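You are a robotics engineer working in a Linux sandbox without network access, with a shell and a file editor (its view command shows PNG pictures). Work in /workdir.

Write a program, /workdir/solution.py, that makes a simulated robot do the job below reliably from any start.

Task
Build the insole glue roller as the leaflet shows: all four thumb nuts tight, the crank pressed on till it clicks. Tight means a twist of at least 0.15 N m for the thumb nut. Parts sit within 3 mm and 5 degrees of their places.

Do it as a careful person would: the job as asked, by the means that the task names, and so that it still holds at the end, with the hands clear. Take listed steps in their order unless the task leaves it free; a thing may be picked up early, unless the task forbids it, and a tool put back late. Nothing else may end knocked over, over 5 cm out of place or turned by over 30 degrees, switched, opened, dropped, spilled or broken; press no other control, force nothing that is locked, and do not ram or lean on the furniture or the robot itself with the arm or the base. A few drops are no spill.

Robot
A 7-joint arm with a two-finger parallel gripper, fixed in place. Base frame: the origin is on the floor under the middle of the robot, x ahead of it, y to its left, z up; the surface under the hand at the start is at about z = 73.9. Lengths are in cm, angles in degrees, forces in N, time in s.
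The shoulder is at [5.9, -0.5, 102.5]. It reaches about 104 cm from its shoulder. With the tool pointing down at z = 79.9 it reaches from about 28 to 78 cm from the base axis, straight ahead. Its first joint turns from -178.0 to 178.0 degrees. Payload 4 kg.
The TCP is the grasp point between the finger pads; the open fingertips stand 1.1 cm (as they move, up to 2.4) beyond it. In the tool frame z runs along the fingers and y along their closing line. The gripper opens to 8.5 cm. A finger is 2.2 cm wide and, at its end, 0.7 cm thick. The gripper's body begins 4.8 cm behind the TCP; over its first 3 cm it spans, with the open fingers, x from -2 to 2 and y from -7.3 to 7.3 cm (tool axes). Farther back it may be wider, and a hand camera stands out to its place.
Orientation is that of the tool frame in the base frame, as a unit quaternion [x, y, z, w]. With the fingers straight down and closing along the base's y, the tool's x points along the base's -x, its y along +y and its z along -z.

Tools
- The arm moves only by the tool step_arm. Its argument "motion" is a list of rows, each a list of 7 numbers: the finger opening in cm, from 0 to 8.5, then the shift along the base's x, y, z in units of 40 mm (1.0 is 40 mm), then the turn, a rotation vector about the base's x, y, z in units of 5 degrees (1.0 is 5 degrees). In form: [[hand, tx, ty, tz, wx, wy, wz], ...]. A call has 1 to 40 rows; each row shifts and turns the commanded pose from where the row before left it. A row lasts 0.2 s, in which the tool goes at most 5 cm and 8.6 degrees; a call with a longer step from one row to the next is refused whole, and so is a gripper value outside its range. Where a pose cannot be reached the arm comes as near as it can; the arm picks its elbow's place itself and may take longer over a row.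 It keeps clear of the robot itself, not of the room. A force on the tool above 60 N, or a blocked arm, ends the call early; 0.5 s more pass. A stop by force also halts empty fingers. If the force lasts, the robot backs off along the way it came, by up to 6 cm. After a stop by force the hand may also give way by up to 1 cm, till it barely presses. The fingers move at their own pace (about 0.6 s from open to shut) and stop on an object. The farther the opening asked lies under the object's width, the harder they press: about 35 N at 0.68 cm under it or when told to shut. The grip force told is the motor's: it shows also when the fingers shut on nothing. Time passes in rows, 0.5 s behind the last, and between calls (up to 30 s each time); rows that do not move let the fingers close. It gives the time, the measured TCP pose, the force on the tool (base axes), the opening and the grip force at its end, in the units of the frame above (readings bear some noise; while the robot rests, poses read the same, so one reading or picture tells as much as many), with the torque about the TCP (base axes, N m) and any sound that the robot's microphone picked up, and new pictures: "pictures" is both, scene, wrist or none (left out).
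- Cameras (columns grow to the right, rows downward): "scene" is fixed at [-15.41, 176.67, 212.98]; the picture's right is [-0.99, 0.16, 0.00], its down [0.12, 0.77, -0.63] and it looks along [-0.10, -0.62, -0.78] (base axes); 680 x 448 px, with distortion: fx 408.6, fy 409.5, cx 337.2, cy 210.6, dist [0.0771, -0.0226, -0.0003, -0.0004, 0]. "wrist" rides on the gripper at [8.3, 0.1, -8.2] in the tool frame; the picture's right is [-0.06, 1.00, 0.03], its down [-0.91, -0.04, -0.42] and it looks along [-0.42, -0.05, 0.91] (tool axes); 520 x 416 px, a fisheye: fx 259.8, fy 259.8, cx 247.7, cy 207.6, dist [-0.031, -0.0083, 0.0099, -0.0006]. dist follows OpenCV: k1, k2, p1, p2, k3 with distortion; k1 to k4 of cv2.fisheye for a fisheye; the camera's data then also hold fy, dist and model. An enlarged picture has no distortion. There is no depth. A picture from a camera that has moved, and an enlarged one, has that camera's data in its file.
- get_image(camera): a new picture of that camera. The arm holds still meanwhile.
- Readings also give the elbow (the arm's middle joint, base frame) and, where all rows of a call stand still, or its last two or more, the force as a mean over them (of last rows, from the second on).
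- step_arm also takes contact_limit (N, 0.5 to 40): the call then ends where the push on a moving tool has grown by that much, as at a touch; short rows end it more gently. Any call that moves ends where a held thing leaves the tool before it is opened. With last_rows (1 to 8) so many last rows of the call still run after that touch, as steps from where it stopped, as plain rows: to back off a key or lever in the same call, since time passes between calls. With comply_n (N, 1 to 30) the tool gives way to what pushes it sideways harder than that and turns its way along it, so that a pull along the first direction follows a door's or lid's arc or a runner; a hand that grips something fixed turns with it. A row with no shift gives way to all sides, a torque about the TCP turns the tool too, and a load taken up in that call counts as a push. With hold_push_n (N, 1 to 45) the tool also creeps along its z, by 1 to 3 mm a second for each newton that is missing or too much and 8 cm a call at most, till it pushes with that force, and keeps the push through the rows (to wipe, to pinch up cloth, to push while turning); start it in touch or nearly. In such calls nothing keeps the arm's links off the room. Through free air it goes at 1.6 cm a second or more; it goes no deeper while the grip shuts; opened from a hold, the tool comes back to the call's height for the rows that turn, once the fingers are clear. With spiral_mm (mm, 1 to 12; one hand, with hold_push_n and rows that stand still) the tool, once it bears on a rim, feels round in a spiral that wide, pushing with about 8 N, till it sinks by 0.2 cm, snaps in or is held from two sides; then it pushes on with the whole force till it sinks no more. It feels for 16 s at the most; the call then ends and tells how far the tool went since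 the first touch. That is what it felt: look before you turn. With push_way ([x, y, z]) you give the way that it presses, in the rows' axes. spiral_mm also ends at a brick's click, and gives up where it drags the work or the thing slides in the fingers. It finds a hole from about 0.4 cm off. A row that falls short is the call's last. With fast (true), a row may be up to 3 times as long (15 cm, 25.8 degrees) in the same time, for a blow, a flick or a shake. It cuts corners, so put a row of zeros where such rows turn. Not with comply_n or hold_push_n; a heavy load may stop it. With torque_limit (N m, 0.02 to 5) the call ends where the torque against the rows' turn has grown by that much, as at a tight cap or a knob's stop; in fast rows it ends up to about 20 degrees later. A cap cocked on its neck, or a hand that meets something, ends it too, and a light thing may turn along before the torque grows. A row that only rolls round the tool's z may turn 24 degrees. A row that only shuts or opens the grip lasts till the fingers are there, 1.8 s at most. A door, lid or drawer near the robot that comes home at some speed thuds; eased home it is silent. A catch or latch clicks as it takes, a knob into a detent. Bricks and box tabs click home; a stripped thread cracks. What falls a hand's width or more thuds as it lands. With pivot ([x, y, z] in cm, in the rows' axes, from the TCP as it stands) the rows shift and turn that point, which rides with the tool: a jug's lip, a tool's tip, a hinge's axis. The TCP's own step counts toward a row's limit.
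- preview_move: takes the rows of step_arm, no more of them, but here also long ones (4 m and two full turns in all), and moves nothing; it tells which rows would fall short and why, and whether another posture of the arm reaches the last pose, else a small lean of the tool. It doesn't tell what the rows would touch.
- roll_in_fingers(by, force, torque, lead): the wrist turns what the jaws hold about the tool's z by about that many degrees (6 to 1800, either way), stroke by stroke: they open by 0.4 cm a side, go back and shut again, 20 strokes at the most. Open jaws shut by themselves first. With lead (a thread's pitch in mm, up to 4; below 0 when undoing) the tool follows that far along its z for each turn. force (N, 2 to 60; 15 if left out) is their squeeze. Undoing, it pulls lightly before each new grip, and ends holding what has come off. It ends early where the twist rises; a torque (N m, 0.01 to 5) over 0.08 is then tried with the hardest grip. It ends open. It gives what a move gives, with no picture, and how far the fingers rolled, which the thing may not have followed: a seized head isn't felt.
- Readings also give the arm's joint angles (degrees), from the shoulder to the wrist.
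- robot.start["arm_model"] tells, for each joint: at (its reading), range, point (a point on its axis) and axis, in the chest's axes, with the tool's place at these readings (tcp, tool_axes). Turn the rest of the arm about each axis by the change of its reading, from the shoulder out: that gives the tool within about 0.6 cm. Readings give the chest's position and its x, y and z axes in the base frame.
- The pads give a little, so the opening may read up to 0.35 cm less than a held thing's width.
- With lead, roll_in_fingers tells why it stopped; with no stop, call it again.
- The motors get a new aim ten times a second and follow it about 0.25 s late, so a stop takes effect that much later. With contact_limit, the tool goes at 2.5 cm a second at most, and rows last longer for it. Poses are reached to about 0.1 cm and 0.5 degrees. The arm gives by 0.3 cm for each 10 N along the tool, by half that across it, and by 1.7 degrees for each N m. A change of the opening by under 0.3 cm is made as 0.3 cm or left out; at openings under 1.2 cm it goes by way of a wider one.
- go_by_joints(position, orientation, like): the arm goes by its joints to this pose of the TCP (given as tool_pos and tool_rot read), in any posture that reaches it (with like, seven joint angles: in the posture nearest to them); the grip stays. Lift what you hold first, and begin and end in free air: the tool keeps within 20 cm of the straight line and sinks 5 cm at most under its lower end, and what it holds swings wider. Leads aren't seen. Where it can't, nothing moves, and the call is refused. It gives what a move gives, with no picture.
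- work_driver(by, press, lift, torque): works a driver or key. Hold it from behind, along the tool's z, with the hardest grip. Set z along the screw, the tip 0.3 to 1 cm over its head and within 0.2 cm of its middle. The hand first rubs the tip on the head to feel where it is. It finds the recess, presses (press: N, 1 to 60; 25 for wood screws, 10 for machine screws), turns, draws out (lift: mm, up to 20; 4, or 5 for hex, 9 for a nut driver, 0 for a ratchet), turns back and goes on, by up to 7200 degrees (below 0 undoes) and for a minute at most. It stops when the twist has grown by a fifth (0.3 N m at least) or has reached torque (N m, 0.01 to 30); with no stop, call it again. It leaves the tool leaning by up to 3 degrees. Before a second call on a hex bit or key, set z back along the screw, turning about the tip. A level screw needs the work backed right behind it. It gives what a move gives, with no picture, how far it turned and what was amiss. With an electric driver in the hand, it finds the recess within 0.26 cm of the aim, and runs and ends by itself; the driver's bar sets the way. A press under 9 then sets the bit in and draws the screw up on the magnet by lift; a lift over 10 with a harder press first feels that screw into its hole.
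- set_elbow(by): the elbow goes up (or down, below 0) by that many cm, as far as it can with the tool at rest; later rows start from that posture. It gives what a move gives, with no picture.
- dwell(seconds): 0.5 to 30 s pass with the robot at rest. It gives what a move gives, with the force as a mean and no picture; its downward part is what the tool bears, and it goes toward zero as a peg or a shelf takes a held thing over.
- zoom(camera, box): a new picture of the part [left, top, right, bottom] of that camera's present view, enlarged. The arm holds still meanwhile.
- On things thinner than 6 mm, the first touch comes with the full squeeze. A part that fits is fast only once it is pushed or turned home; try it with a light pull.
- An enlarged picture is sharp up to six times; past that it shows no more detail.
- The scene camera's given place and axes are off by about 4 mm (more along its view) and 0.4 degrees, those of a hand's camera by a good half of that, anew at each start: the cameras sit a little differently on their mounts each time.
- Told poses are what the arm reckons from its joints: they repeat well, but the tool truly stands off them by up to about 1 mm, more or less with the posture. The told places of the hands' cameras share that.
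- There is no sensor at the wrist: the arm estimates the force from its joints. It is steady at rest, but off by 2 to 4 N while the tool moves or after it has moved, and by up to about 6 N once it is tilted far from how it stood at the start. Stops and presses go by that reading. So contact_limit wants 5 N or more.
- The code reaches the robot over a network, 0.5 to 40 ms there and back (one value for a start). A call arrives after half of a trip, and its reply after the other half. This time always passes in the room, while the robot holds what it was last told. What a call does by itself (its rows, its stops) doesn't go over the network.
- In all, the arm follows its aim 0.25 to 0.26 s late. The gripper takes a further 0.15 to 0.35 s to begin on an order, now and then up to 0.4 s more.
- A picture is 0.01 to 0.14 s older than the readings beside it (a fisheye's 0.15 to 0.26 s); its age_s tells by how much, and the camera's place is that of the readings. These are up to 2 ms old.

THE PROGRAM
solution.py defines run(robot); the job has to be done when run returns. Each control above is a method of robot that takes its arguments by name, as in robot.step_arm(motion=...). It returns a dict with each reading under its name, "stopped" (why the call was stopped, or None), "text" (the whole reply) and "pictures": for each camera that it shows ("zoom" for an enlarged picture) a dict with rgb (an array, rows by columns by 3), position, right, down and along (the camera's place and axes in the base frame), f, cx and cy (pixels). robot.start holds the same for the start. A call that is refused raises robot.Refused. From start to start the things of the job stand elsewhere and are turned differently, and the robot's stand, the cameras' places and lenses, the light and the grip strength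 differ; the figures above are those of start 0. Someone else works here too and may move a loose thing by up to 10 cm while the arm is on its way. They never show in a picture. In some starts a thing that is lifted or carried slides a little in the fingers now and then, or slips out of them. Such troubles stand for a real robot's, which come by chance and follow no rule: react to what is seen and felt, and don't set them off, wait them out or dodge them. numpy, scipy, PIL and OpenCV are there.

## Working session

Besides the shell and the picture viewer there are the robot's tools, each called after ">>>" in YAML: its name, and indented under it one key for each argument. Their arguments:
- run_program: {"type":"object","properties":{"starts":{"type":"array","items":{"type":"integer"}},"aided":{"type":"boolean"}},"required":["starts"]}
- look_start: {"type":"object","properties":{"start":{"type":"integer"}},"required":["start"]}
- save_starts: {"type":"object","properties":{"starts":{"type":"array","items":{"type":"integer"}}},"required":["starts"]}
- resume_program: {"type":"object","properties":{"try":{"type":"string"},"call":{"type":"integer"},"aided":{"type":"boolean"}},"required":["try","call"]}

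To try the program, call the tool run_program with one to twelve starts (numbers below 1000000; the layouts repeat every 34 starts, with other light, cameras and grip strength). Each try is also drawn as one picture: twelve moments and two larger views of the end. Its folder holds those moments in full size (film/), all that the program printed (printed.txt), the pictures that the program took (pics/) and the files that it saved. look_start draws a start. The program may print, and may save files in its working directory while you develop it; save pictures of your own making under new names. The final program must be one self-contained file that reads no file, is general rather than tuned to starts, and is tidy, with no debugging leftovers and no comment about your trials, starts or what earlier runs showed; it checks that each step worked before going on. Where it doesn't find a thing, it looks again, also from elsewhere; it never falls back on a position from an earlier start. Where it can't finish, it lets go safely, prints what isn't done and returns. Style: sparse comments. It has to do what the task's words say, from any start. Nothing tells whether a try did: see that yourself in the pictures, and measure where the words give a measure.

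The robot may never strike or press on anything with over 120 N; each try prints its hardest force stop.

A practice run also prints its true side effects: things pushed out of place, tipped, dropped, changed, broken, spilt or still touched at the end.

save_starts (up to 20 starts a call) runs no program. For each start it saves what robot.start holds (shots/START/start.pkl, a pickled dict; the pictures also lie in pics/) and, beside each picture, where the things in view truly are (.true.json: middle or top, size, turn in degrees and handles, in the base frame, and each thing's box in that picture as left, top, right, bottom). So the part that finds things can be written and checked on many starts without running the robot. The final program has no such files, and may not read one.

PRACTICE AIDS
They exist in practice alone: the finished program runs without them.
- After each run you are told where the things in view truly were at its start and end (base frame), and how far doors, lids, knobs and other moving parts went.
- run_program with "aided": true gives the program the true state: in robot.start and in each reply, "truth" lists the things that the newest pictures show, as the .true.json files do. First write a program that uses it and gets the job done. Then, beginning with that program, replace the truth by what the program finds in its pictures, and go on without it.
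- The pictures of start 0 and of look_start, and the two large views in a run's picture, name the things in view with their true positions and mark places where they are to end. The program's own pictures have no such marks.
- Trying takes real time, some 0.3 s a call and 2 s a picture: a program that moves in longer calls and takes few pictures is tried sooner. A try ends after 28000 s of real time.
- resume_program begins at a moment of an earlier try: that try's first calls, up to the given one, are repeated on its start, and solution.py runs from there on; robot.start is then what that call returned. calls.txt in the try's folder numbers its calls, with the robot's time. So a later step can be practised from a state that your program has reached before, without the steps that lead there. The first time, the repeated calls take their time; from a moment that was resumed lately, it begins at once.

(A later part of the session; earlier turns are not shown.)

View /workdir/tmp/a.png

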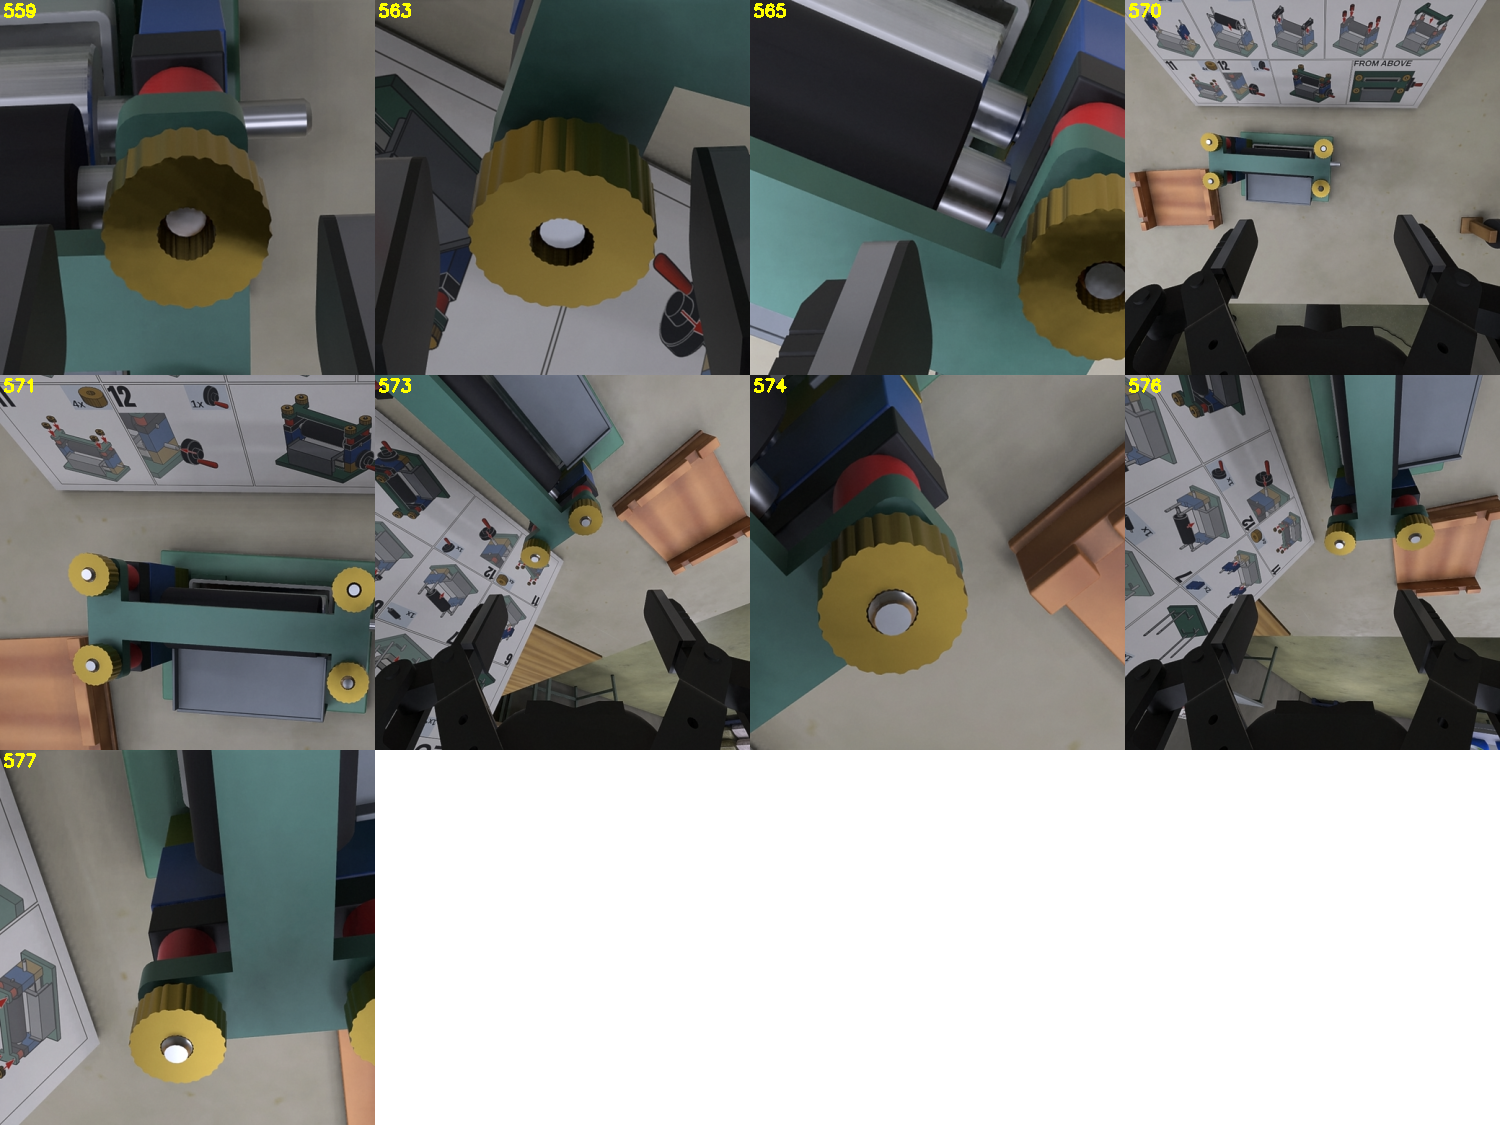

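```bash
cd /workdir; cp -r src tmp/src_030; cat src/30_vision*; sed -n 1,243p src/10_geom*
```

```text
# ---------------------------------------------------------------- pictures

def disc(radius):
    return cv2.getStructuringElement(cv2.MORPH_ELLIPSE, (2 * radius + 1,) * 2)


def grown(mask, by):
    return cv2.dilate(mask.astype(np.uint8), disc(by)) > 0


def shrunk(mask, by):
    return ~grown(~mask, by)


class Picture:
    """An image with its camera's pose (x right, y down, z along the view) and what blocks the view."""

    def __init__(self, rgb, pose, f, centre, fisheye=None, blockers=()):
        self.rgb, self.pose, self.f, self.centre = rgb, pose, f, np.array(centre, float)
        self.fisheye, self.blockers = fisheye, list(blockers)
        self.size = np.array(rgb.shape[1::-1])

    @property
    def eye(self):
        return self.pose[:3, 3]

    def project(self, points):
        local = (points - self.eye) @ self.pose[:3, :3]
        if self.fisheye is None:
            return self.centre + self.f * local[..., :2] / np.maximum(local[..., 2:], 1e-3)
        off = np.hypot(local[..., :1], local[..., 1:2]) + 1e-9
        theta = np.arctan2(off, local[..., 2:])
        bent = theta * np.polyval([*self.fisheye[::-1], 1], np.minimum(theta, 1.3) ** 2)
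        return self.centre + self.f * bent * local[..., :2] / off

    def on_level(self, pixels, z):
        rays = np.c_[(pixels - self.centre) / self.f, np.ones(len(pixels))] @ self.pose[:3, :3].T
        return self.eye + rays * (z - self.eye[2]) / np.minimum(rays[:, 2:], -0.3)

    def lookup(self, image, pixels):
        at = np.clip(np.rint(pixels), 0, self.size - 1).astype(int)
        return image[at[..., 1], at[..., 0]]

    def shows(self, points, others=()):
        pixels = self.project(points)
        seen = ((pixels > 3) & (pixels < self.size - 4)).all(1)
        for shape, pose in [*self.blockers, *others]:
            back = inv(pose)
            seen[seen] = ~shape.hides(apply(back, points[seen]), apply(back, self.eye), 0.08)
        return seen

    def edges_of(self, shape, pose, others=()):
        """Visible edge points, their directions, and the directions across them as seen."""
        points, directions = shape.edges(apply(inv(pose), self.eye))
        points, directions = apply(pose, points), directions @ pose[:3, :3].T
        seen = self.shows(points, others)
        points, directions = points[seen], directions[seen]
        return points, directions, unit(np.cross(directions, points - self.eye))

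    def silhouette(self, shape, pose):
        mask = np.zeros(self.rgb.shape[:2], np.uint8)
        for corners in shape.corners:
            points = apply(pose, corners)
            if ((points - self.eye) @ self.pose[:3, 2]).min() < 1:
                points = np.vstack([points + t * (end - points) for end in points[:8] for t in spaced(0, 1, 0.05)])
                points = points[(points - self.eye) @ self.pose[:3, 2] > 1]
            if len(points):
                cv2.fillConvexPoly(mask, cv2.convexHull(np.rint(self.project(points)).astype(np.int32)), 1)
        return mask > 0

    def pixel_size(self, point):
        return max((point - self.eye) @ self.pose[:3, 2], 0.7 * norm(point - self.eye)) / self.f

    @cached_property
    def smooth(self):
        return cv2.GaussianBlur(self.rgb.astype(np.float32), (0, 0), 1.0)

    @cached_property
    def unblocked(self):
        mask = cv2.rectangle(np.ones(self.rgb.shape[:2], np.uint8), (0, 0), tuple(self.size - 1), 0, 5) > 0
        for body in self.blockers:
            mask &= ~grown(self.silhouette(*body), int(self.f / 70))
        return mask

    def colours(self, ground=NO_POINTS):
        """Masks of the table and of the parts' colours, judged against the table's own colour at the ground points."""
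        level = np.log(cv2.GaussianBlur(self.smooth, (0, 0), 1.0) + 10)
        slope = np.hypot(cv2.Sobel(level, cv2.CV_32F, 1, 0), cv2.Sobel(level, cv2.CV_32F, 0, 1)).max(2) / 8
        even = ~grown(slope > max(0.012, 3 * np.percentile(slope, 30)), 2)
        labels = cv2.connectedComponents(even.astype(np.uint8), connectivity=4)[1]
        samples = self.project(ground[self.shows(ground)])
        if len(samples) < 30:
            sizes = np.bincount(labels[even], np.exp(3 * level.mean(2))[even], 1)
            tones, regions = level[labels == sizes.argmax()], np.flatnonzero(sizes > 0.15 * sizes.max())
        else:
            tones, regions = self.lookup(level, samples), self.lookup(labels, samples)
        level = level - np.median(tones, 0)
        red, blue, light = level[..., 0] - level[..., 1], level[..., 2] - level[..., 1], level.mean(2)
        plain = (np.abs(blue - red) < 0.09) & (np.abs(light + 0.2) < 0.45)
        bare = grown(np.isin(labels, regions) & even, 4) & plain
        grey = (np.abs(red + 0.04) < 0.15) & (np.abs(blue - 0.12) < 0.19) & ~bare
        return {"bare": bare, "plain": plain, "wood": ~bare, "grey": grey,
                "steel": grey & (light > -0.5), "black": grey & (light < -0.5),
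                "green": (red < -0.14) & (blue < -0.7 * red),
                "blue": (blue > 0.2) & (blue - red > 0.36),
                "red": red + 0.3 * np.minimum(blue, 0) > 0.24,
                "brass": (blue < -0.15) & (red + 0.5 * blue < 0.2)}

    @cached_property
    def edge_distances(self):
        """For eight directions, each pixel's distance to the nearest edge that runs that way."""
        level = np.log(self.smooth + 30) * 1000
        gx, gy = cv2.Sobel(level, cv2.CV_32F, 1, 0), cv2.Sobel(level, cv2.CV_32F, 0, 1)
        strongest = (gx * gx + gy * gy).argmax(2)[..., None]
        gx, gy = (np.take_along_axis(g, strongest, 2)[..., 0] for g in (gx, gy))
        floor = max(45.0, 2.6 * float(np.median(np.hypot(gx, gy))))
        edge = cv2.Canny(gx.astype(np.int16), gy.astype(np.int16), floor, 1.8 * floor, L2gradient=True) > 0
        way = (np.arctan2(gy, gx) + np.pi / 2) * 8 / np.pi
        return np.array([cv2.distanceTransform((~edge | (np.abs((way - k + 4) % 8 - 4) > 1.1)).astype(np.uint8),
                                               cv2.DIST_L2, 3) for k in range(8)])

    def agreement(self, points, directions, tolerance, offsets=((0, 0, 0),)):
        """How well edge points lie on the picture's edges, from 0 to 1, for each offset."""
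        if len(points) < 12:
            return np.zeros(len(offsets))
        run = self.project(points + 0.05 * directions) - self.project(points)
        way = np.rint(np.arctan2(run[:, 1], run[:, 0]) * 8 / np.pi).astype(int) % 8
        at = np.clip(np.rint(self.project(points + np.asarray(offsets)[:, None])), 0, self.size - 1).astype(int)
        tolerance = max(2.5, tolerance / self.pixel_size(points.mean(0)))
        off = np.minimum(self.edge_distances[way, at[..., 1], at[..., 0]] / tolerance, 1)
        return (1 - off ** 2).mean(1)

    def support(self, shape, pose, others=(), tolerance=0.1):
        return float(self.agreement(*self.edges_of(shape, pose, others)[:2], tolerance)[0])

    def search(self, shape, pose, offsets, turns, tolerance, others=()):
        """The best of the given offsets and turns of a pose."""
        points, directions, _ = self.edges_of(shape, pose, others)
        best = (0, pose)
        for vector in turns:
            change = turn(vector, apply(pose, shape.centre))
            scores = self.agreement(apply(change, points), directions @ change[:3, :3].T, tolerance, offsets)
            if scores.max() > best[0]:
                best = (scores.max(), shift(offsets[scores.argmax()]) @ change @ pose)
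        return best

    def misfit(self, shape, pose, reach, others=()):
        """Edge points, the directions across them, how far off the seen edges lie, and weights."""
        points, directions, across = self.edges_of(shape, pose, others)
        if not len(points):
            return points, across, np.zeros(0), np.zeros(0)
        pixel = self.pixel_size(points.mean(0))
        count = int(np.clip(reach / pixel / 0.7, 4, 30))
        step = max(reach / count, 0.7 * pixel)
        ticks = np.arange(-count - 2, count + 3) * step
        at = self.project(points)
        sideways = (self.project(points + 0.01 * across) - at) / 0.01
        lengthways = (self.project(points + 0.01 * directions) - at) / 0.01 * min(1.5 * pixel, 0.08)
        grid = at[:, None] + ticks[:, None] * sideways[:, None]
        profile = sum(cv2.remap(self.smooth, (grid + k * lengthways[:, None]).astype(np.float32), None,
                                cv2.INTER_CUBIC, borderMode=cv2.BORDER_REPLICATE) for k in (-1, 0, 1)) / 3
        slope = norm(profile[:, 2:] - profile[:, :-2], axis=2) * pixel / (2 * step)
        slope /= profile.mean((1, 2))[:, None] + 30
        before, here, after = slope[:, :-2], slope[:, 1:-1], slope[:, 2:]
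        strength = here ** 2 / (here ** 2 + 0.025 ** 2) * (here >= before) * (here > after)
        merit = strength * here ** 0.25 * np.exp(-(ticks[2:-2] / ticks[-3]) ** 2)
        pick = np.arange(len(points)), merit.argmax(1)
        fraction = (after - before)[pick] / (2 * np.maximum((2 * here - before - after)[pick], 1e-9))
        return points, across, ticks[2:-2][pick[1]] + np.clip(fraction, -1, 1) * step, strength[pick]


ON_TABLE = (5, 5, 0, 0, 0, 60)


def robust_step(rows, errors, weights, scale, slack, moved=0):
    """Least squares that ignores outliers; slack is how far each unknown is expected to be off."""
    slack = np.maximum(slack, 1e-6)
    step = np.zeros(rows.shape[1])
    for width in (2 * scale, scale, scale):
        w = weights / (1 + ((errors - rows @ step) / width) ** 2) ** 2 / 0.06 ** 2
        step = np.linalg.solve(rows.T @ (rows * w[:, None]) + np.diag(slack ** -2.0),
                               rows.T @ (w * errors) - moved / slack ** 2)
    return step


def motion_rows(points, across, centre, axes):
    return np.c_[across @ axes, np.radians(np.cross(points - centre, across)) @ axes]


def fit(pictures, shape, pose, slack=ON_TABLE, axes=np.eye(3), reaches=(0.3, 0.15, 0.08, 0.08), others=()):
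    """Moves a pose, within slack along and about the axes, till the shape's edges match the pictures."""
    moved = np.zeros(6)
    for reach in reaches:
        points, across, errors, weights = map(np.concatenate,
                                              zip(*(p.misfit(shape, pose, reach, others) for p in pictures)))
        if len(points) < 12:
            break
        centre = apply(pose, shape.centre)
        scale = max(reach / 2, pictures[0].pixel_size(centre))
        step = robust_step(motion_rows(points, across, centre, axes), errors, weights, scale, slack, moved)
        pose = shift(axes @ step[:3]) @ turn(axes @ step[3:], centre) @ pose
        moved += step
    return pose


def calibrate(pictures, pose):
    """Finds the base's pose and how the camera truly sits on the hand from views all round the base."""
    told, change, moved = [picture.pose for picture in pictures], np.eye(4), np.zeros(10)
    for reach in (0.9, 0.7, 0.5, 0.35, 0.25, 0.15, 0.1, 0.08, 0.08):
        found = []
        for picture in pictures:
            points, across, errors, weights = picture.misfit(BASE, pose, reach)
            found.append((np.c_[-motion_rows(points, across, picture.eye, picture.pose[:3, :3]),
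                                motion_rows(points, across, pose[:3, 3], np.eye(3))[:, [0, 1, 2, 5]]], errors, weights))
        step = robust_step(*map(np.concatenate, zip(*found)), reach / 2,
                           (0.3, 0.3, 0.01, 0.3, 0.3, 0.3, 1, 1, 1, 3), moved)
        moved += step
        change = change @ shift(step[:3]) @ turn(step[3:6])
        pose = shift(step[6:9]) @ turn(step[9] * Z, pose[:3, 3]) @ pose
        for picture, camera in zip(pictures, told):
            picture.pose = camera @ change
    return change, pose


def lattice(step, *spans):
    """All sums of multiples of the span vectors' directions, within their lengths."""
    ticks = [np.outer(np.arange(-int(norm(s) / step), int(norm(s) / step) + 1) * step, unit(s)) for s in spans]
    points = np.zeros((1, 3))
    for tick in ticks:
        points = (points[:, None] + tick).reshape(-1, 3)
    return points[np.argsort(norm(points, axis=1), kind="stable")]


"""Builds the insole glue roller. Lengths are in cm, angles in degrees, poses are 4 x 4 matrices."""
import itertools
from collections import Counter, namedtuple
from contextlib import contextmanager, suppress
from dataclasses import dataclass, replace
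from functools import cached_property, lru_cache, partial

import cv2
import numpy as np
from scipy.spatial import ConvexHull, cKDTree
from scipy.spatial.transform import Rotation

X, Y, Z = np.eye(3)
inv = np.linalg.inv
norm = np.linalg.norm
NO_POINTS = np.zeros((0, 3))


# ---------------------------------------------------------------- geometry

def shift(*by):
    pose = np.eye(4)
    pose[:3, 3] = np.ravel(by)
    return pose


def turn(vector, about=(0, 0, 0)):
    pose = np.eye(4)
    pose[:3, :3] = cv2.Rodrigues(np.radians(np.asarray(vector, float)))[0]
    pose[:3, 3] = about - pose[:3, :3] @ about
    return pose


def apply(pose, points):
    return np.asarray(points, float) @ pose[:3, :3].T + pose[:3, 3]


def turn_between(a, b):
    return Rotation.from_matrix(b[:3, :3] @ a[:3, :3].T).as_rotvec(degrees=True)


def unit(v):
    return v / (norm(v, axis=-1, keepdims=True) + 1e-12)


def angle(a, b):
    return np.degrees(np.arccos(np.clip(unit(a) @ unit(b), -1, 1)))


def bearing(v):
    return np.degrees(np.arctan2(v[1], v[0]))


def heading(degrees):
    return np.array([np.cos(np.radians(degrees)), np.sin(np.radians(degrees)), 0])


def wrap(degrees):
    return (degrees + 180) % 360 - 180


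def spaced(a, b, step):
    count = max(1, int(round(norm(np.subtract(b, a)) / step)))
    return a + np.multiply.outer((np.arange(count) + 0.5) / count, np.subtract(b, a))


def scattered(points, first, count):
    """So many of the points, each as far as can be from first and from the others."""
    gaps, chosen = norm(points - first, axis=1), []
    for _ in range(count):
        chosen.append(points[gaps.argmax()])
        gaps = np.minimum(gaps, norm(points - chosen[-1], axis=1))
    return np.array(chosen)


class Area:
    """A convex part of the floor plan that grows with the points that are added to it."""

    def __init__(self):
        self.corners, self.sides = np.zeros((0, 2)), None

    def add(self, points):
        hull = ConvexHull(np.vstack([self.corners, points[:, :2]]))
        self.corners, self.sides = hull.points[hull.vertices], hull.equations

    def beyond(self, points):
        """How far each point lies beyond each side."""
        return points[:, :2] @ self.sides[:, :2].T + self.sides[:, 2]


def circle(centre, radius):
    return centre + radius * np.array([heading(a) for a in range(0, 360, 30)])


def box(x, y, z):
    """Each extent is a half size or a (from, to) pair."""
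    spans = np.array([sorted(s) if np.ndim(s) else (-s, s) for s in (x, y, z)], float)
    return spans[:, 0], spans[:, 1], -1


def rod(axis, centre, span, radius):
    spans = [(c - radius, c + radius) for c in centre]
    spans.insert(axis, span)
    return box(*spans)[:2] + (axis,)


def solid_distance(solid, points):
    low, high, axis = solid
    offsets = [np.abs(points[:, k] - (low[k] + high[k]) / 2) for k in range(3)]
    gaps = [offsets[k] - (high[k] - low[k]) / 2 for k in range(3)]
    if axis >= 0:
        a, b = (axis + 1) % 3, (axis + 2) % 3
        gaps = [gaps[axis], np.sqrt(offsets[a] ** 2 + offsets[b] ** 2) - (high[a] - low[a]) / 2]
    return norm(np.maximum(gaps, 0), axis=0) + np.minimum(np.max(gaps, 0), 0)


class Shape:
    """A rigid body of boxes and rods, with the edges that a camera sees on it."""

    def __init__(self, solids, bores=(), lines=(), step=0.25):
        self.solids, self.bores, self.lines, self.step = list(solids), list(bores), lines, step
        self.low = np.min([s[0] for s in self.solids], 0)
        self.high = np.max([s[1] for s in self.solids], 0)
        self.centre = (self.low + self.high) / 2
        self.radius = norm(self.high - self.low) / 2

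    def distance(self, points):
        return np.min([solid_distance(s, points) for s in self.solids], 0)

    def contains(self, points):
        inside = self.distance(points) < 0
        for bore in self.bores:
            inside &= solid_distance(bore, points) > 0
        return inside

    def rims(self, solid):
        """Points on a solid's edges, each with the normals of the two faces that meet there."""
        low, high, axis = solid
        middle, half, axes = (low + high) / 2, (high - low) / 2, np.eye(3)
        for k in range(3) if axis < 0 else [axis]:
            a, b = axes[(k + 1) % 3], axes[(k + 2) % 3]
            if axis < 0:
                for i, j in itertools.product((-1, 1), repeat=2):
                    centre = middle + (i * a + j * b) * half
                    points = spaced(centre - axes[k] * half, centre + axes[k] * half, self.step)
                    yield points, a + 0 * points, b + 0 * points
            else:
                t = spaced(0, 2 * np.pi, min(0.4, 0.7 * self.step / (half @ a)))
                out = np.outer(np.cos(t), a) + np.outer(np.sin(t), b)
                for i in (-1, 1):
                    yield middle + (out + i * axes[k]) * half, out, axes[k] + 0 * out

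    @cached_property
    def creases(self):
        points, u, v = map(np.vstack, zip(*(r for s in self.solids + self.bores for r in self.rims(s))))
        filled = sum(self.contains(points + 0.02 * (i * u + j * v)) for i in (-1, 1) for j in (-1, 1))
        found = [(points[filled % 2 == 1], np.cross(u, v)[filled % 2 == 1])]
        for a, b in self.lines:
            along = spaced(a, b, self.step)
            found.append((along, unit(np.subtract(b, a)) + 0 * along))
        return tuple(map(np.vstack, zip(*found)))

    @cached_property
    def corners(self):
        found = []
        for solid in self.solids:
            if solid[2] < 0:
                found.append(np.array(list(itertools.product(*zip(*solid[:2])))))
            else:
                found.append(np.vstack([r[0] for r in self.rims(solid)]))
        return found

    @cached_property
    def hull(self):
        return np.vstack(self.corners)

    @cached_property
    def probes(self):
        """A few points spread through the body's bulk."""
        points = np.random.default_rng(0).uniform(self.low, self.high, (4000, 3))
        depth = self.distance(points)
        return scattered(points[depth < max(-0.51, 0.7 * np.median(depth[depth < 0]))], self.centre, 24)

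    @cached_property
    def skin(self):
        found = []
        for low, high, axis in self.solids:
            step = np.clip((high - low).min() / 3, 0.45, 1.2)
            ticks = [np.linspace(-1, 1, int(size / step) + 2) for size in high - low]
            grid = np.stack(np.meshgrid(*ticks), -1).reshape(-1, 3)
            grid = grid[np.abs(grid).max(1) > 0.999]
            if axis >= 0:
                across = [k for k in range(3) if k != axis]
                grid[:, across] = unit(grid[:, across]) * np.abs(grid[:, across]).max(1, keepdims=True)
            found.append((low + high) / 2 + grid * (high - low) / 2)
        return np.vstack(found)

    def hides(self, points, eye, grow=0.0):
        ray = eye - points + 1e-9
        hidden = np.zeros(len(points), bool)
        for low, high, axis in self.solids:
            a, b = (low - grow - points) / ray, (high + grow - points) / ray
            enter, leave = np.maximum(np.minimum(a, b).max(1), 0), np.minimum(np.maximum(a, b).min(1), 1)
            if axis >= 0 and (enter < leave).any():
                across = [k for k in range(3) if k != axis]
                o, d = (points - (low + high) / 2)[:, across], ray[:, across]
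                dd = (d * d).sum(1)
                mid = -(o * d).sum(1) / dd
                radius = (high - low)[across[0]] / 2 + grow
                half = np.sqrt(np.maximum(mid ** 2 - ((o * o).sum(1) - radius ** 2) / dd, 0))
                enter, leave = np.maximum(enter, mid - half), np.minimum(leave, mid + half)
            hidden |= enter < leave
        return hidden

    def edges(self, eye):
        """Points and directions of the creases and outlines seen from eye."""
        found = [self.creases]
        for low, high, axis in self.solids:
            if axis < 0:
                continue
            middle, half, along = (low + high) / 2, (high - low) / 2, np.eye(3)[axis]
            radius, toward = half[(axis + 1) % 3], (eye - middle) * (1 - along)
            cos = radius / (norm(toward) + 1e-9)
            for side in (-1, 1) if cos < 0.7 else ():
                out = cos * unit(toward) + side * np.sqrt(1 - cos ** 2) * np.cross(along, unit(toward))
                points = spaced(middle - along * half, middle + along * half, self.step) + radius * out
                found.append((points, along + 0 * points))
        points, directions = map(np.vstack, zip(*found))
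        seen = ~self.hides(points, eye, -0.015) & (np.abs((directions * unit(eye - points)).sum(1)) < 0.985)
        return points[seen], directions[seen]


def clearance(points, bodies, enough=3.0):
    """The least distance from points to (shape, pose) bodies."""
    least = enough
    for shape, pose in bodies:
        local = (points - pose[:3, 3]) @ pose[:3, :3]
        local = local[((local > shape.low - max(least, 0)) & (local < shape.high + max(least, 0))).all(1)]
        if len(local):
            least = min(least, shape.distance(local).min())
    return least
```

```bash
cd /workdir; cat src/20_parts* src/25_kinds*; cat tools/devwrap.py; cat tools/b.sh tools/final.sh; cat tmp/exp.py; cat tools/off.py
```

```text
# ---------------------------------------------------------------- the kit and the hand

SIDES = (-1, 1)
PLATE, POST_TOP, PIN_TOP = 1.45, 15.63, 4.22
NUT_FREE, PITCH_MM, TIGHT = 0.75, 1.25, 0.15
ROLLER_PLAY = 0.12
POSTS = [(i * 7.8, j * 2.7) for i in SIDES for j in SIDES]
PINS = [(i * 4.5, -5.6) for i in SIDES]


def bearing_block(height, grooves):
    bores = [rod(2, (0, j * 2.7), (0, height), 0.47) for j in SIDES] + [rod(0, (0, z), 0.89, 0.56) for z in grooves]
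    lines = [((-0.89, j * 0.56, z), (0.89, j * 0.56, z)) for j in SIDES for z in grooves]
    return Shape([box(0.89, 3.79, (0, height))], bores, lines)


def roller(shaft_end):
    return Shape([rod(0, (0, 0), 5.46, 2.19), rod(0, (0, 0), 6.7, 0.8), rod(0, (0, 0), (-8.8, shaft_end), 0.5)])


BASE = Shape([box(9.48, (-8.18, 5.28), (0.1, PLATE))]
             + [rod(2, p, (1, POST_TOP - 0.22), 0.395) for p in POSTS]
             + [rod(2, p, (POST_TOP - 0.04, POST_TOP), 0.3) for p in POSTS]
             + [rod(2, p, (1, PIN_TOP - 0.3), 0.4) for p in PINS]
             + [rod(2, p, (PIN_TOP - 0.04, PIN_TOP), 0.25) for p in PINS]
             + [box((i * 6.2, i * 6.6), 3.42, (1, 1.75)) for i in SIDES]
             + [box((i * 3.5, i * 6.6), (j * 3.02, j * 3.42), (1, 1.75)) for i in SIDES for j in SIDES], step=0.35)
TROUGH = Shape([box(6.04, 2.9, (0, 2.16))], [box(5.77, 2.63, (0.25, 2.16))], step=0.35)
BOTTOM_BEARING = bearing_block(3.19, [3.19])
MIDDLE_BEARING = bearing_block(4.39, [0, 4.39])
COVER = bearing_block(1.57, [0])
RIBBED_ROLLER, RUBBER_ROLLER = roller(10.9), roller(8.8)
LONG_SHAFT = Shape([rod(0, (0, 0), (9.1, 10.9), 0.5)], step=0.1)
FEED_PLATE = Shape([box(5.82, (-2.63, -2.37), (0, 5.58)), box(6, (-2.37, 2.65), (5.03, 5.32))]
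                   + [box((i * 5.82, i * 6), (-2.37, 2.65), (5.03, 6.05)) for i in SIDES]
                   + [rod(2, (i * 4.5, -0.42), (0, 5.2), 0.8) for i in SIDES], step=0.3)
SLEEVE = Shape([rod(2, (0, 0), (0, 1.93), 0.9)], [rod(2, (0, 0), (0, 1.93), 0.46)], step=0.2)
NUT = Shape([rod(2, (0, 0), (0.35, 1.48), 1.21), rod(2, (0, 0), (0, 1), 0.78)], [rod(2, (0, 0), (0, 1.48), 0.42)],
            step=0.2)
BRIDGE = Shape([box(8, 1.2, (0, 0.98))] + [box((i * 6.7, i * 8.9), 3.8, (0, 0.98)) for i in SIDES],
               [rod(2, p, (0, 0.98), 0.47) for p in POSTS], step=0.3)
CRANK = Shape([rod(0, (0, 0), (0, 1.38), 2.77), rod(0, (0, 0), (1, 2.4), 1.1), rod(0, (0, -2), (1, 4.95), 0.6)])
STAND = Shape([box((-2, 2.2), 1.8, (0, 0.4)), box(0.56, 1.2, (0, 5.9))])
CRADLE = Shape([box(8.4, 6.5, (0, 0.42))] + [box((i * 7.22, i * 8.4), 6.5, (0, 3.25)) for i in SIDES], step=0.4)

DOWN = np.diag([1.0, -1, -1, 1])
OPEN = 8.5
TABLE_ABOUT = 73.9


def hand_pose(point, yaw, tilt=0.0):
    """Fingers down, the camera's side toward yaw; a tilt lifts that side."""
    return shift(point) @ turn(yaw * Z) @ turn(-tilt * Y) @ DOWN


def fingertip(opening):
    """How far the fingertips stand beyond the TCP; the fingers swing on links."""
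    return np.sqrt(5.715 ** 2 - (opening / 2 - 0.6) ** 2) - 3.3


@lru_cache(128)
def gripper_shape(opening):
    tip, pad = fingertip(opening), opening / 2
    links = [(1.12, pad, pad + 0.72, tip - 3.8, tip), (0.75, pad + 0.3, pad + 1.35, tip - 4.2, tip - 0.6),
             (1.4, pad, pad + 3.1, tip - 5.7, tip - 4), (1.8, max(pad - 1.8, 0), 5 + pad / 2, tip - 7.2, tip - 5.7),
             (1.4, 4, 6.4 + pad / 5, -9.5, tip - 7.2)]
    solids = [box(x, (s * y0, s * y1), (z0, z1)) for x, y0, y1, z0, z1 in links for s in SIDES]
    return Shape(solids + [box(2, 4.3, (-10.2, -4.8))])


@lru_cache(128)
def hand_shape(opening):
    wrist = [rod(2, (0, 0), (-20, -10.2), 3.8), rod(2, (0, 0), (-35, -20), 4.6), box((-5.3, -3.1), 1.7, (-12.1, -8.3))]
    cameras = [box((5.6, 9.8), 1.7, (-11.7, -8)), box((3, 7), 1, (-12.6, -9.8)), box((3.2, 7.5), 4.6, (-16.4, -13.9))]
    return Shape(gripper_shape(opening).solids + wrist + cameras)


@lru_cache
def leaflet_shape(width):
    """The leaflet's sheet with the ruled lines between its panels."""
    rows, columns = np.linspace(0.02, 0.645, 4), np.linspace(-0.478, 0.478, 6)
    lines = [((columns[0], z), (columns[-1], z)) for z in rows] + [((0.191, rows[0]), (0.191, rows[1]))]
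    lines += [((x, rows[1 if k in (3, 4) else 0]), (x, rows[-1])) for k, x in enumerate(columns)]
    return Shape([box(width / 2, (0, 0.05), (0, 0.72 * width))],
                 lines=np.insert(width * np.array(lines), 1, 0, axis=2), step=2.0)


Grip = namedtuple("Grip", "cost pose width")


def pinches(centre, yaw, width, depths, cost=0.0, slides=(0, -0.4, 0.4, -0.85, 0.85)):
    """Tool poses on a part with the pads on centre and the fingertips so deep beyond it."""
    tilts = [*range(-180, 180, 15), -8, -4, 4, 8]
    return [Grip(cost + abs(tilt) / 30 + 0.7 * k + 2 * abs(slide),
                 hand_pose(centre, yaw + flip, tilt) @ shift(-slide, 0, depth - fingertip(width)), width)
            for flip in (0, 180) for tilt in tilts for k, depth in enumerate(depths) for slide in slides]


def top_to_bottom(height, slides=(0,), y=0.0):
    """Grips that only serve to fetch a part that lies on its side out of a corner."""
    return [grip._replace(pose=shift(0, y, height / 2) @ turn(90 * X) @ grip.pose)
            for grip in pinches((0, 0, 0), 0, height, (0.55, 0.1), 8, slides)]


def bearing_grips(height, depths):
    return (pinches((0, 0, height - 0.5), 90, 1.78, depths, slides=(0, 0.1))
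            + pinches((0, 0, height / 2), 0, 7.58, (0.55, 0.25), cost=1.2) + top_to_bottom(height, (0, -2.2, 2.2)))


def crank_grips():
    """On the hub the pads stand just before the wheel, so that they push it; the rim is the second choice."""
    grips = []
    for roll, lean, flip in itertools.product(range(-180, 180, 15), range(-60, 91, 10), (0, 180)):
        cost, hand = abs(roll) / 40 + abs(lean) / 60, turn(flip * Z) @ DOWN
        hub = shift(1.5, 0, -0.5 * heading(2 * lean)[0]) @ turn(lean * Y) @ shift(1.1, 0, fingertip(2.2))
        rim = shift(0.9, 0, 0) @ turn(lean * Y) @ shift(0, 0, fingertip(5.5) - 0.6)
        grips += [Grip(cost, turn(roll * X) @ hub @ hand, 2.2)] * (lean >= 0)
        grips += [Grip(cost + 3, turn(roll * X) @ rim @ hand, 5.5)]
    return grips


def turns(axis, count):
    return [turn(360 * k / count * axis) for k in range(count)]


@dataclass(eq=False)
class Kind:
    """Seats are poses on the base; entry is the height at which the part begins to engage; draw is how far it
    has to go along its own x to come free."""
    name: str
    shape: Shape
    colour: str
    spins: int = 2
    seats: tuple = ()
    grips: tuple = ()
    entry: float = POST_TOP
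    reversible: bool = False
    rolls: bool = False
    stored_at: float = 0.0
    squeeze: float = 0.7
    draw: float = 0.0

    @cached_property
    def symmetries(self):
        overturns = turns(X, 24) if self.rolls else [np.eye(4)] + [turn(180 * Y, self.shape.centre)] * self.reversible
        return [a @ b for a in turns(Z, self.spins) for b in overturns]

    @property
    def slides(self):
        return self.entry in (POST_TOP, PIN_TOP)

    @property
    def oblong(self):
        return self.spins <= 2 and self.shape is not CRANK

    @property
    def colours(self):
        return [self.colour] + ["red"] * (self.shape is CRANK)

    def resembles(self, other):
        """Whether the other kind shows in this one's colour masks."""
        also = {"grey": ["steel", "black"], "steel": ["grey"], "black": ["steel"], "brass": ["wood"], "red": ["wood"]}
        return any(other.colour in [colour] + also.get(colour, []) for colour in self.colours)

    def way_in(self, seat):
        """How far above its seat the part begins to engage."""
        return self.entry - seat[2, 3] - self.shape.low[2]

    def round_in(self, pose):
        return self.spins > 2 and abs(pose[2, 2]) > 0.9

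    def fits_hand(self, grip):
        return clearance(self.shape.skin, [(hand_shape(grip.width + 0.4), grip.pose)]) > 0.1

    def lying(self, vector):
        """The pose on the table when turned over by vector."""
        pose = turn(vector) @ shift(-self.shape.centre)
        return shift(-apply(pose, self.shape.hull)[:, 2].min() * Z) @ pose

    @cached_property
    def rests(self):
        """The ways in which the part can lie on the table, the right way up first."""
        if self.rolls:
            return [self.lying(0 * Y)]
        if self.shape is CRANK:
            return [self.lying(side * a * X) for a in range(15, 180, 30) for side in SIDES] + [self.lying(-90 * Y)]
        angles = [0, 90] + [180] * (not self.reversible) + [-90] * (self.spins == 1)
        return [self.lying(a * Y) for a in angles] + [self.lying(a * X) for a in (90, -90) if self.spins <= 2]

    @cached_property
    def ups(self):
        """The directions in the part that can point up when it lies on the table."""
        return np.array([(rest @ symmetry)[2, :3] for rest in self.rests for symmetry in self.symmetries])


def at_ends(z):
    return tuple(shift(i * 7.8, 0, z) for i in SIDES)


def on_posts(z):
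    return tuple(shift(*post, z) for post in POSTS)


base = Kind("base", BASE, "green", 1)
cradle = Kind("cradle", CRADLE, "wood")
stand = Kind("crank's stand", STAND, "wood")
trough = Kind("glue trough", TROUGH, "grey", 2, (shift(0, 0, 1.52),),
              pinches((0, 0, 1.4), 0, 5.8, (0.7, 0.3)) + pinches((5.9, 0, 1.6), 90, 0.27, (0.8, 0.3), 4, (0,))
              + top_to_bottom(2.16, y=2.3), 1.75, squeeze=0.55)
bottom_bearing = Kind("bottom bearing", BOTTOM_BEARING, "brass", 2, at_ends(1.52), bearing_grips(3.19, (0.7, 0.4)))
ribbed_roller = Kind("ribbed roller", RIBBED_ROLLER, "steel", 1, (shift(0, 0, 4.68),),
                     pinches((0, 0, 0), 0, 4.38, (0.7,), slides=(0, -3, 3)), 3.0, rolls=True, stored_at=3.0)
feed_plate = Kind("feed plate", FEED_PLATE, "grey", 1, (shift(0, -5.16, 1.52),),
                  pinches((0, 0.01, 5.17), 0, 5.28, (0.65,), slides=(0,))
                  + pinches((5.91, 0, 5.7), 90, 0.18, (0.3, 0.1), 6, (0, -0.85, 0.85))
                  + pinches((0, -2.5, 0.9), 0, 0.26, (0.6,), 6, (0,)), PIN_TOP)
middle_bearing = Kind("middle bearing", MIDDLE_BEARING, "blue", 2, at_ends(4.8), bearing_grips(4.39, (1.0, 0.6)),
                      reversible=True)
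rubber_roller = Kind("rubber roller", RUBBER_ROLLER, "black", 2, (shift(0, 0, 9.18),),
                     pinches((0, 0, 0), 0, 4.38, (1.0, 0.6), slides=(0, -3, 3)), 7.4, rolls=True, stored_at=3.0)
cover = Kind("bearing cover", COVER, "black", 2, at_ends(9.25), bearing_grips(1.57, (0.7, 0.3)))
sleeve = Kind("buffer sleeve", SLEEVE, "red", 24, on_posts(10.85),
              pinches((0, 0, 1.0), 0, 1.8, (0.6, 0.25)) + top_to_bottom(1.93), reversible=True, squeeze=0.3)
bridge = Kind("top bridge", BRIDGE, "green", 2, (shift(0, 0, 12.82),),
              pinches((0, 0, 0.6), 0, 2.4, (0.4, 0.2)) + pinches((7.8, 2.6, 0.6), 90, 2.2, (0.4, 0.2), 5),
              reversible=True)
nut = Kind("thumb nut", NUT, "brass", 24, on_posts(13.8),
           pinches((0, 0, 0.9), 0, 2.4, (0.5, 0.25)) + top_to_bottom(1.48))
crank = Kind("crank", CRANK, "black", 1, (shift(9.3, 0, 4.68),), crank_grips(), 0.0, stored_at=4.46, squeeze=2.0,
             draw=2.3)

ORDER = (trough, bottom_bearing, ribbed_roller, feed_plate, middle_bearing, rubber_roller, cover, sleeve, bridge,
         nut, crank)
KINDS = (base, cradle) + ORDER
STAND_UNDER_CRANK = shift(-1.0, 0, -4.46)


# ---- dev only: logging of calls, pictures and state
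import pickle as _pk, time as _tm, os as _os
np.set_printoptions(precision=2,suppress=True,linewidth=200)
cv2.setNumThreads(1)
_LOG=open('log.txt','a',buffering=1); _N=[0]; _PICS={}
def log(*a): print(f'[{_N[0]}]',*[round(float(x),2) if isinstance(x,(float,np.floating)) else x for x in a],file=_LOG)
def d6(a,b): return np.r_[(inv(a)@b)[:3,3],turn_between(np.eye(4),inv(a)@b)]
_call=Arm.call
def _c(self,control,**k):
    r=_call(self,control,**k); _N[0]+=1
    if control=='zoom':
        p=self.picture(r['pictures']['zoom']); _pk.dump((_N[0],p.pose,p.f,p.centre,self.opening,p.blockers[0][1]),open('pics.pkl','ab'))
    extra=[l for l in r['text'].split('\n') if l.split(':')[0] not in ('time_s','tool_pos','tool_rot','force','torque','opening','gripper_force','joint angles','elbow','chest position','chest axes',"joints allow a turn about the tool's z of")]
    if control!='zoom': print(_N[0],control,len(k.get('motion',())),{a:b for a,b in k.items() if a!='motion'},r.get('time_s'),r.get('tool_pos'),r.get('force'),r.get('torque'),r.get('opening'),r.get('gripper_force'),r.get('joint angles'),' | '.join(extra)[:400],file=open('trace.txt','a'))
    return r
Arm.call=_c
def snap(s,name='state'):
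    b=s.bench
    _pk.dump(dict(n=_N[0],table=b.table,things=[(t.kind.name,t.pose,t.score) for t in b.things],built=[(k.name,[i for i,x in enumerate(k.seats) if x is seat][0]) for k,seat in b.built],leaflet=[(2*sh.high[0],p) for sh,p in b.leaflet],cells=b.cells.astype(np.int16),occupied=b.occupied.corners,origin=s.origin,explored=b.explored.corners,mount=s.arm.mount,told=s.arm.told_mount,lens={k:v for k,v in s.arm.lens.items() if k!='rgb'},shoulder=s.arm.shoulder,links=(s.arm.upper,s.arm.fore,s.arm.hand),aim=s.arm.aim,armgrip=s.arm.grip,load=s.load and s.load.name,grip=s.grip and tuple(s.grip),seen=s.seen,reading={k:v for k,v in s.arm.reading.items() if k not in('pictures','truth')}),open(name+'.pkl','ab'))
_id=Bench.identify
def _i(self,picture,near,fallen):
    t=_tm.time(); old=list(self.things); _id(self,picture,near,fallen); log('  identify',near[:2],[(x.kind.name,round(float(x.score),2)) for x in self.things if x not in old],'dropped' if any(x not in self.things for x in old) else '',_tm.time()-t)
Bench.identify=_i
def restore(s,f,n=None):
    sts=[]
    with open(f,'rb') as h:
        with suppress(EOFError):
            while True: sts.append(_pk.load(h))
    st=[x for x in sts if n is None or x['n']==n][-1]; KN={k.name:k for k in KINDS+(stand,)}; b=s.bench; _N[0]=st['n']
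    b.table=st['table']; b.things=[Thing(KN[n],p,st["table"],c,True) for n,p,c in st['things']]; b.built=[(KN[n],KN[n].seats[i]) for n,i in st['built']]; b.leaflet=[(leaflet_shape(w),p) for w,p in st['leaflet']]; b.cells=st['cells'].astype(float); b.explored.add(st.get('explored',np.vstack([circle(0*Z,30),b.ground]+[circle(t.centre,7) for t in b.things]))); b.occupied.add(st.get('occupied',np.vstack([circle(t.centre,1) for t in b.things])))
    a=s.arm; a.mount=st['mount']; a.aim=st['aim']; a.grip=st['armgrip']; s.load=KN.get(st['load']); s.grip=st['grip'] and Grip(*st['grip']); a.reading=st['reading']; s.seen=st.get('seen'); s.origin=st.get('origin')
class Resumed:
    def __init__(self,robot,run): self._r=robot; self.start=_pk.load(open(f'/workdir/runs/{run}/start.pkl','rb')); keep_start(self)
    def __getattr__(self,k): return getattr(self._r,k)
def keep_start(robot): _pk.dump(dict(robot.start),open('start.pkl','wb'))
_bi=Builder.build_in
def _b(self,kind):
    snap(self); log('SNAP',self.arm.reading['time_s']); _bi(self,kind)
Builder.build_in=_b
_run=run
def resume(robot,r,n):
    s=Builder(Resumed(robot,r)); restore(s,f'/workdir/runs/{r}/state.pkl',n); return s
def tr(a,name):
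    r=a.robot.get_image(camera='wrist'); _N[0]+=1
    return [(t['centre'],t.get('yaw'),t['tilt']) for t in r['truth'] if name in t['name']]
def run(robot): keep_start(robot); _run(robot)
#!/bin/sh
cd /workdir; cat src/*.py tools/devwrap.py ${1:-tmp/exp.py} > solution.py; cd tmp && python ../solution.py; rm -f log.txt
#!/bin/sh
cd /workdir; cat src/*.py | grep -v -E '^\s*log\(' > solution.py; python solution.py; awk 'length>120{print FILENAME": "FNR" too long"}' solution.py; grep -n -E '\blog\(|d6\(' solution.py | grep -v 'np.log'
class _Done(Exception): pass
_roll=Arm.roll; _tighten=Builder.tighten
def _r(self,by,torque): _roll(self,40,torque); raise _Done
def _tg(self,seat):
    try: _tighten(self,seat)
    except _Done: self.let_go(0.2)
Arm.roll=_r; Builder.tighten=_tg
import sys,glob,pickle,time; sys.path.insert(0,'/workdir/tools')
from mont import mont
for _f in sorted(glob.glob('/workdir/src/*.py')): exec(compile(open(_f).read(),_f,'exec'))
np.set_printoptions(precision=2,suppress=True,linewidth=200)
def data(s): return pickle.load(open(sorted(glob.glob(f'/workdir/runs/00[89]_start{s}/data.pkl'))[0],'rb'))
STARTS=[2,9,33,20,32,30,14,23,19,4,8,28,16,29]
def mk(d,k): return Picture(k['rgb'],k['pose'],k['f'],k['centre'],k['fisheye'],[(gripper_shape(round(k['opening'],1)),k['pose']@inv(d['mount']))])
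def draw(p,items,im=None,col=(0,255,255)):
    im=p.rgb[:,:,::-1].copy() if im is None else im
    for s,T in items:
        for u in p.project(p.edges_of(s,T)[0]): cv2.circle(im,tuple(np.rint(u*16).astype(int)),16,col,-1,cv2.LINE_AA,4)
    return im
def wide(d,k,f=300,n=520):
    p=mk(d,k); r,c=np.indices((n,n)); ray=np.dstack([(c-n/2)/f,(r-n/2)/f,np.ones((n,n))])
    m=p.project(apply(p.pose,ray)).astype(np.float32)
    return Picture(cv2.remap(p.rgb,m,None,cv2.INTER_CUBIC),p.pose,f,(n/2,n/2),None,p.blockers)
def loadall(f):
    out=[]
    with open(f,'rb') as h:
        while True:
            try: out.append(pickle.load(h))
            except EOFError: return out
def runpics(r):
    fs=sorted((f for f in glob.glob(f'/workdir/runs/{r}/pics/*zoom.png') if '/000_' not in f),key=lambda f:int(f.split('/')[-1].split('_')[0]))
    return {m[0]:(lambda f=f,m=m:Picture(cv2.imread(f)[:,:,::-1].copy(),m[1],m[2],m[3],None,[(gripper_shape(round(m[4],1)),m[5])])) for f,m in list(zip(fs[::-1],loadall(f'/workdir/runs/{r}/pics.pkl')[::-1]))[::-1]}
KN={k.name:k for k in KINDS+(stand,)}
def bench_of(st):
    b=Bench(st['table']); b.things=[Thing(KN[n],p,st['table'],s,True) for n,p,s in st['things']]; b.built=[(KN[n],KN[n].seats[i]) for n,i in st['built']]; b.leaflet=[(leaflet_shape(w),p) for w,p in st['leaflet']]; b.cells=st['cells'].astype(float); b.explored.add(st.get('explored',np.vstack([circle(0*Z,30),b.ground]+[circle(t.centre,7) for t in b.things]))); b.occupied.add(st.get('occupied',np.vstack([circle(t.centre,1) for t in b.things]))); return b
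def log(*a): pass
def d6(a,b): return np.r_[(inv(a)@b)[:3,3],turn_between(np.eye(4),inv(a)@b)]
class FakeRobot:
    def __init__(self,s): self.start=pickle.load(open(f'/workdir/shots/{s}/start.pkl','rb'))
```

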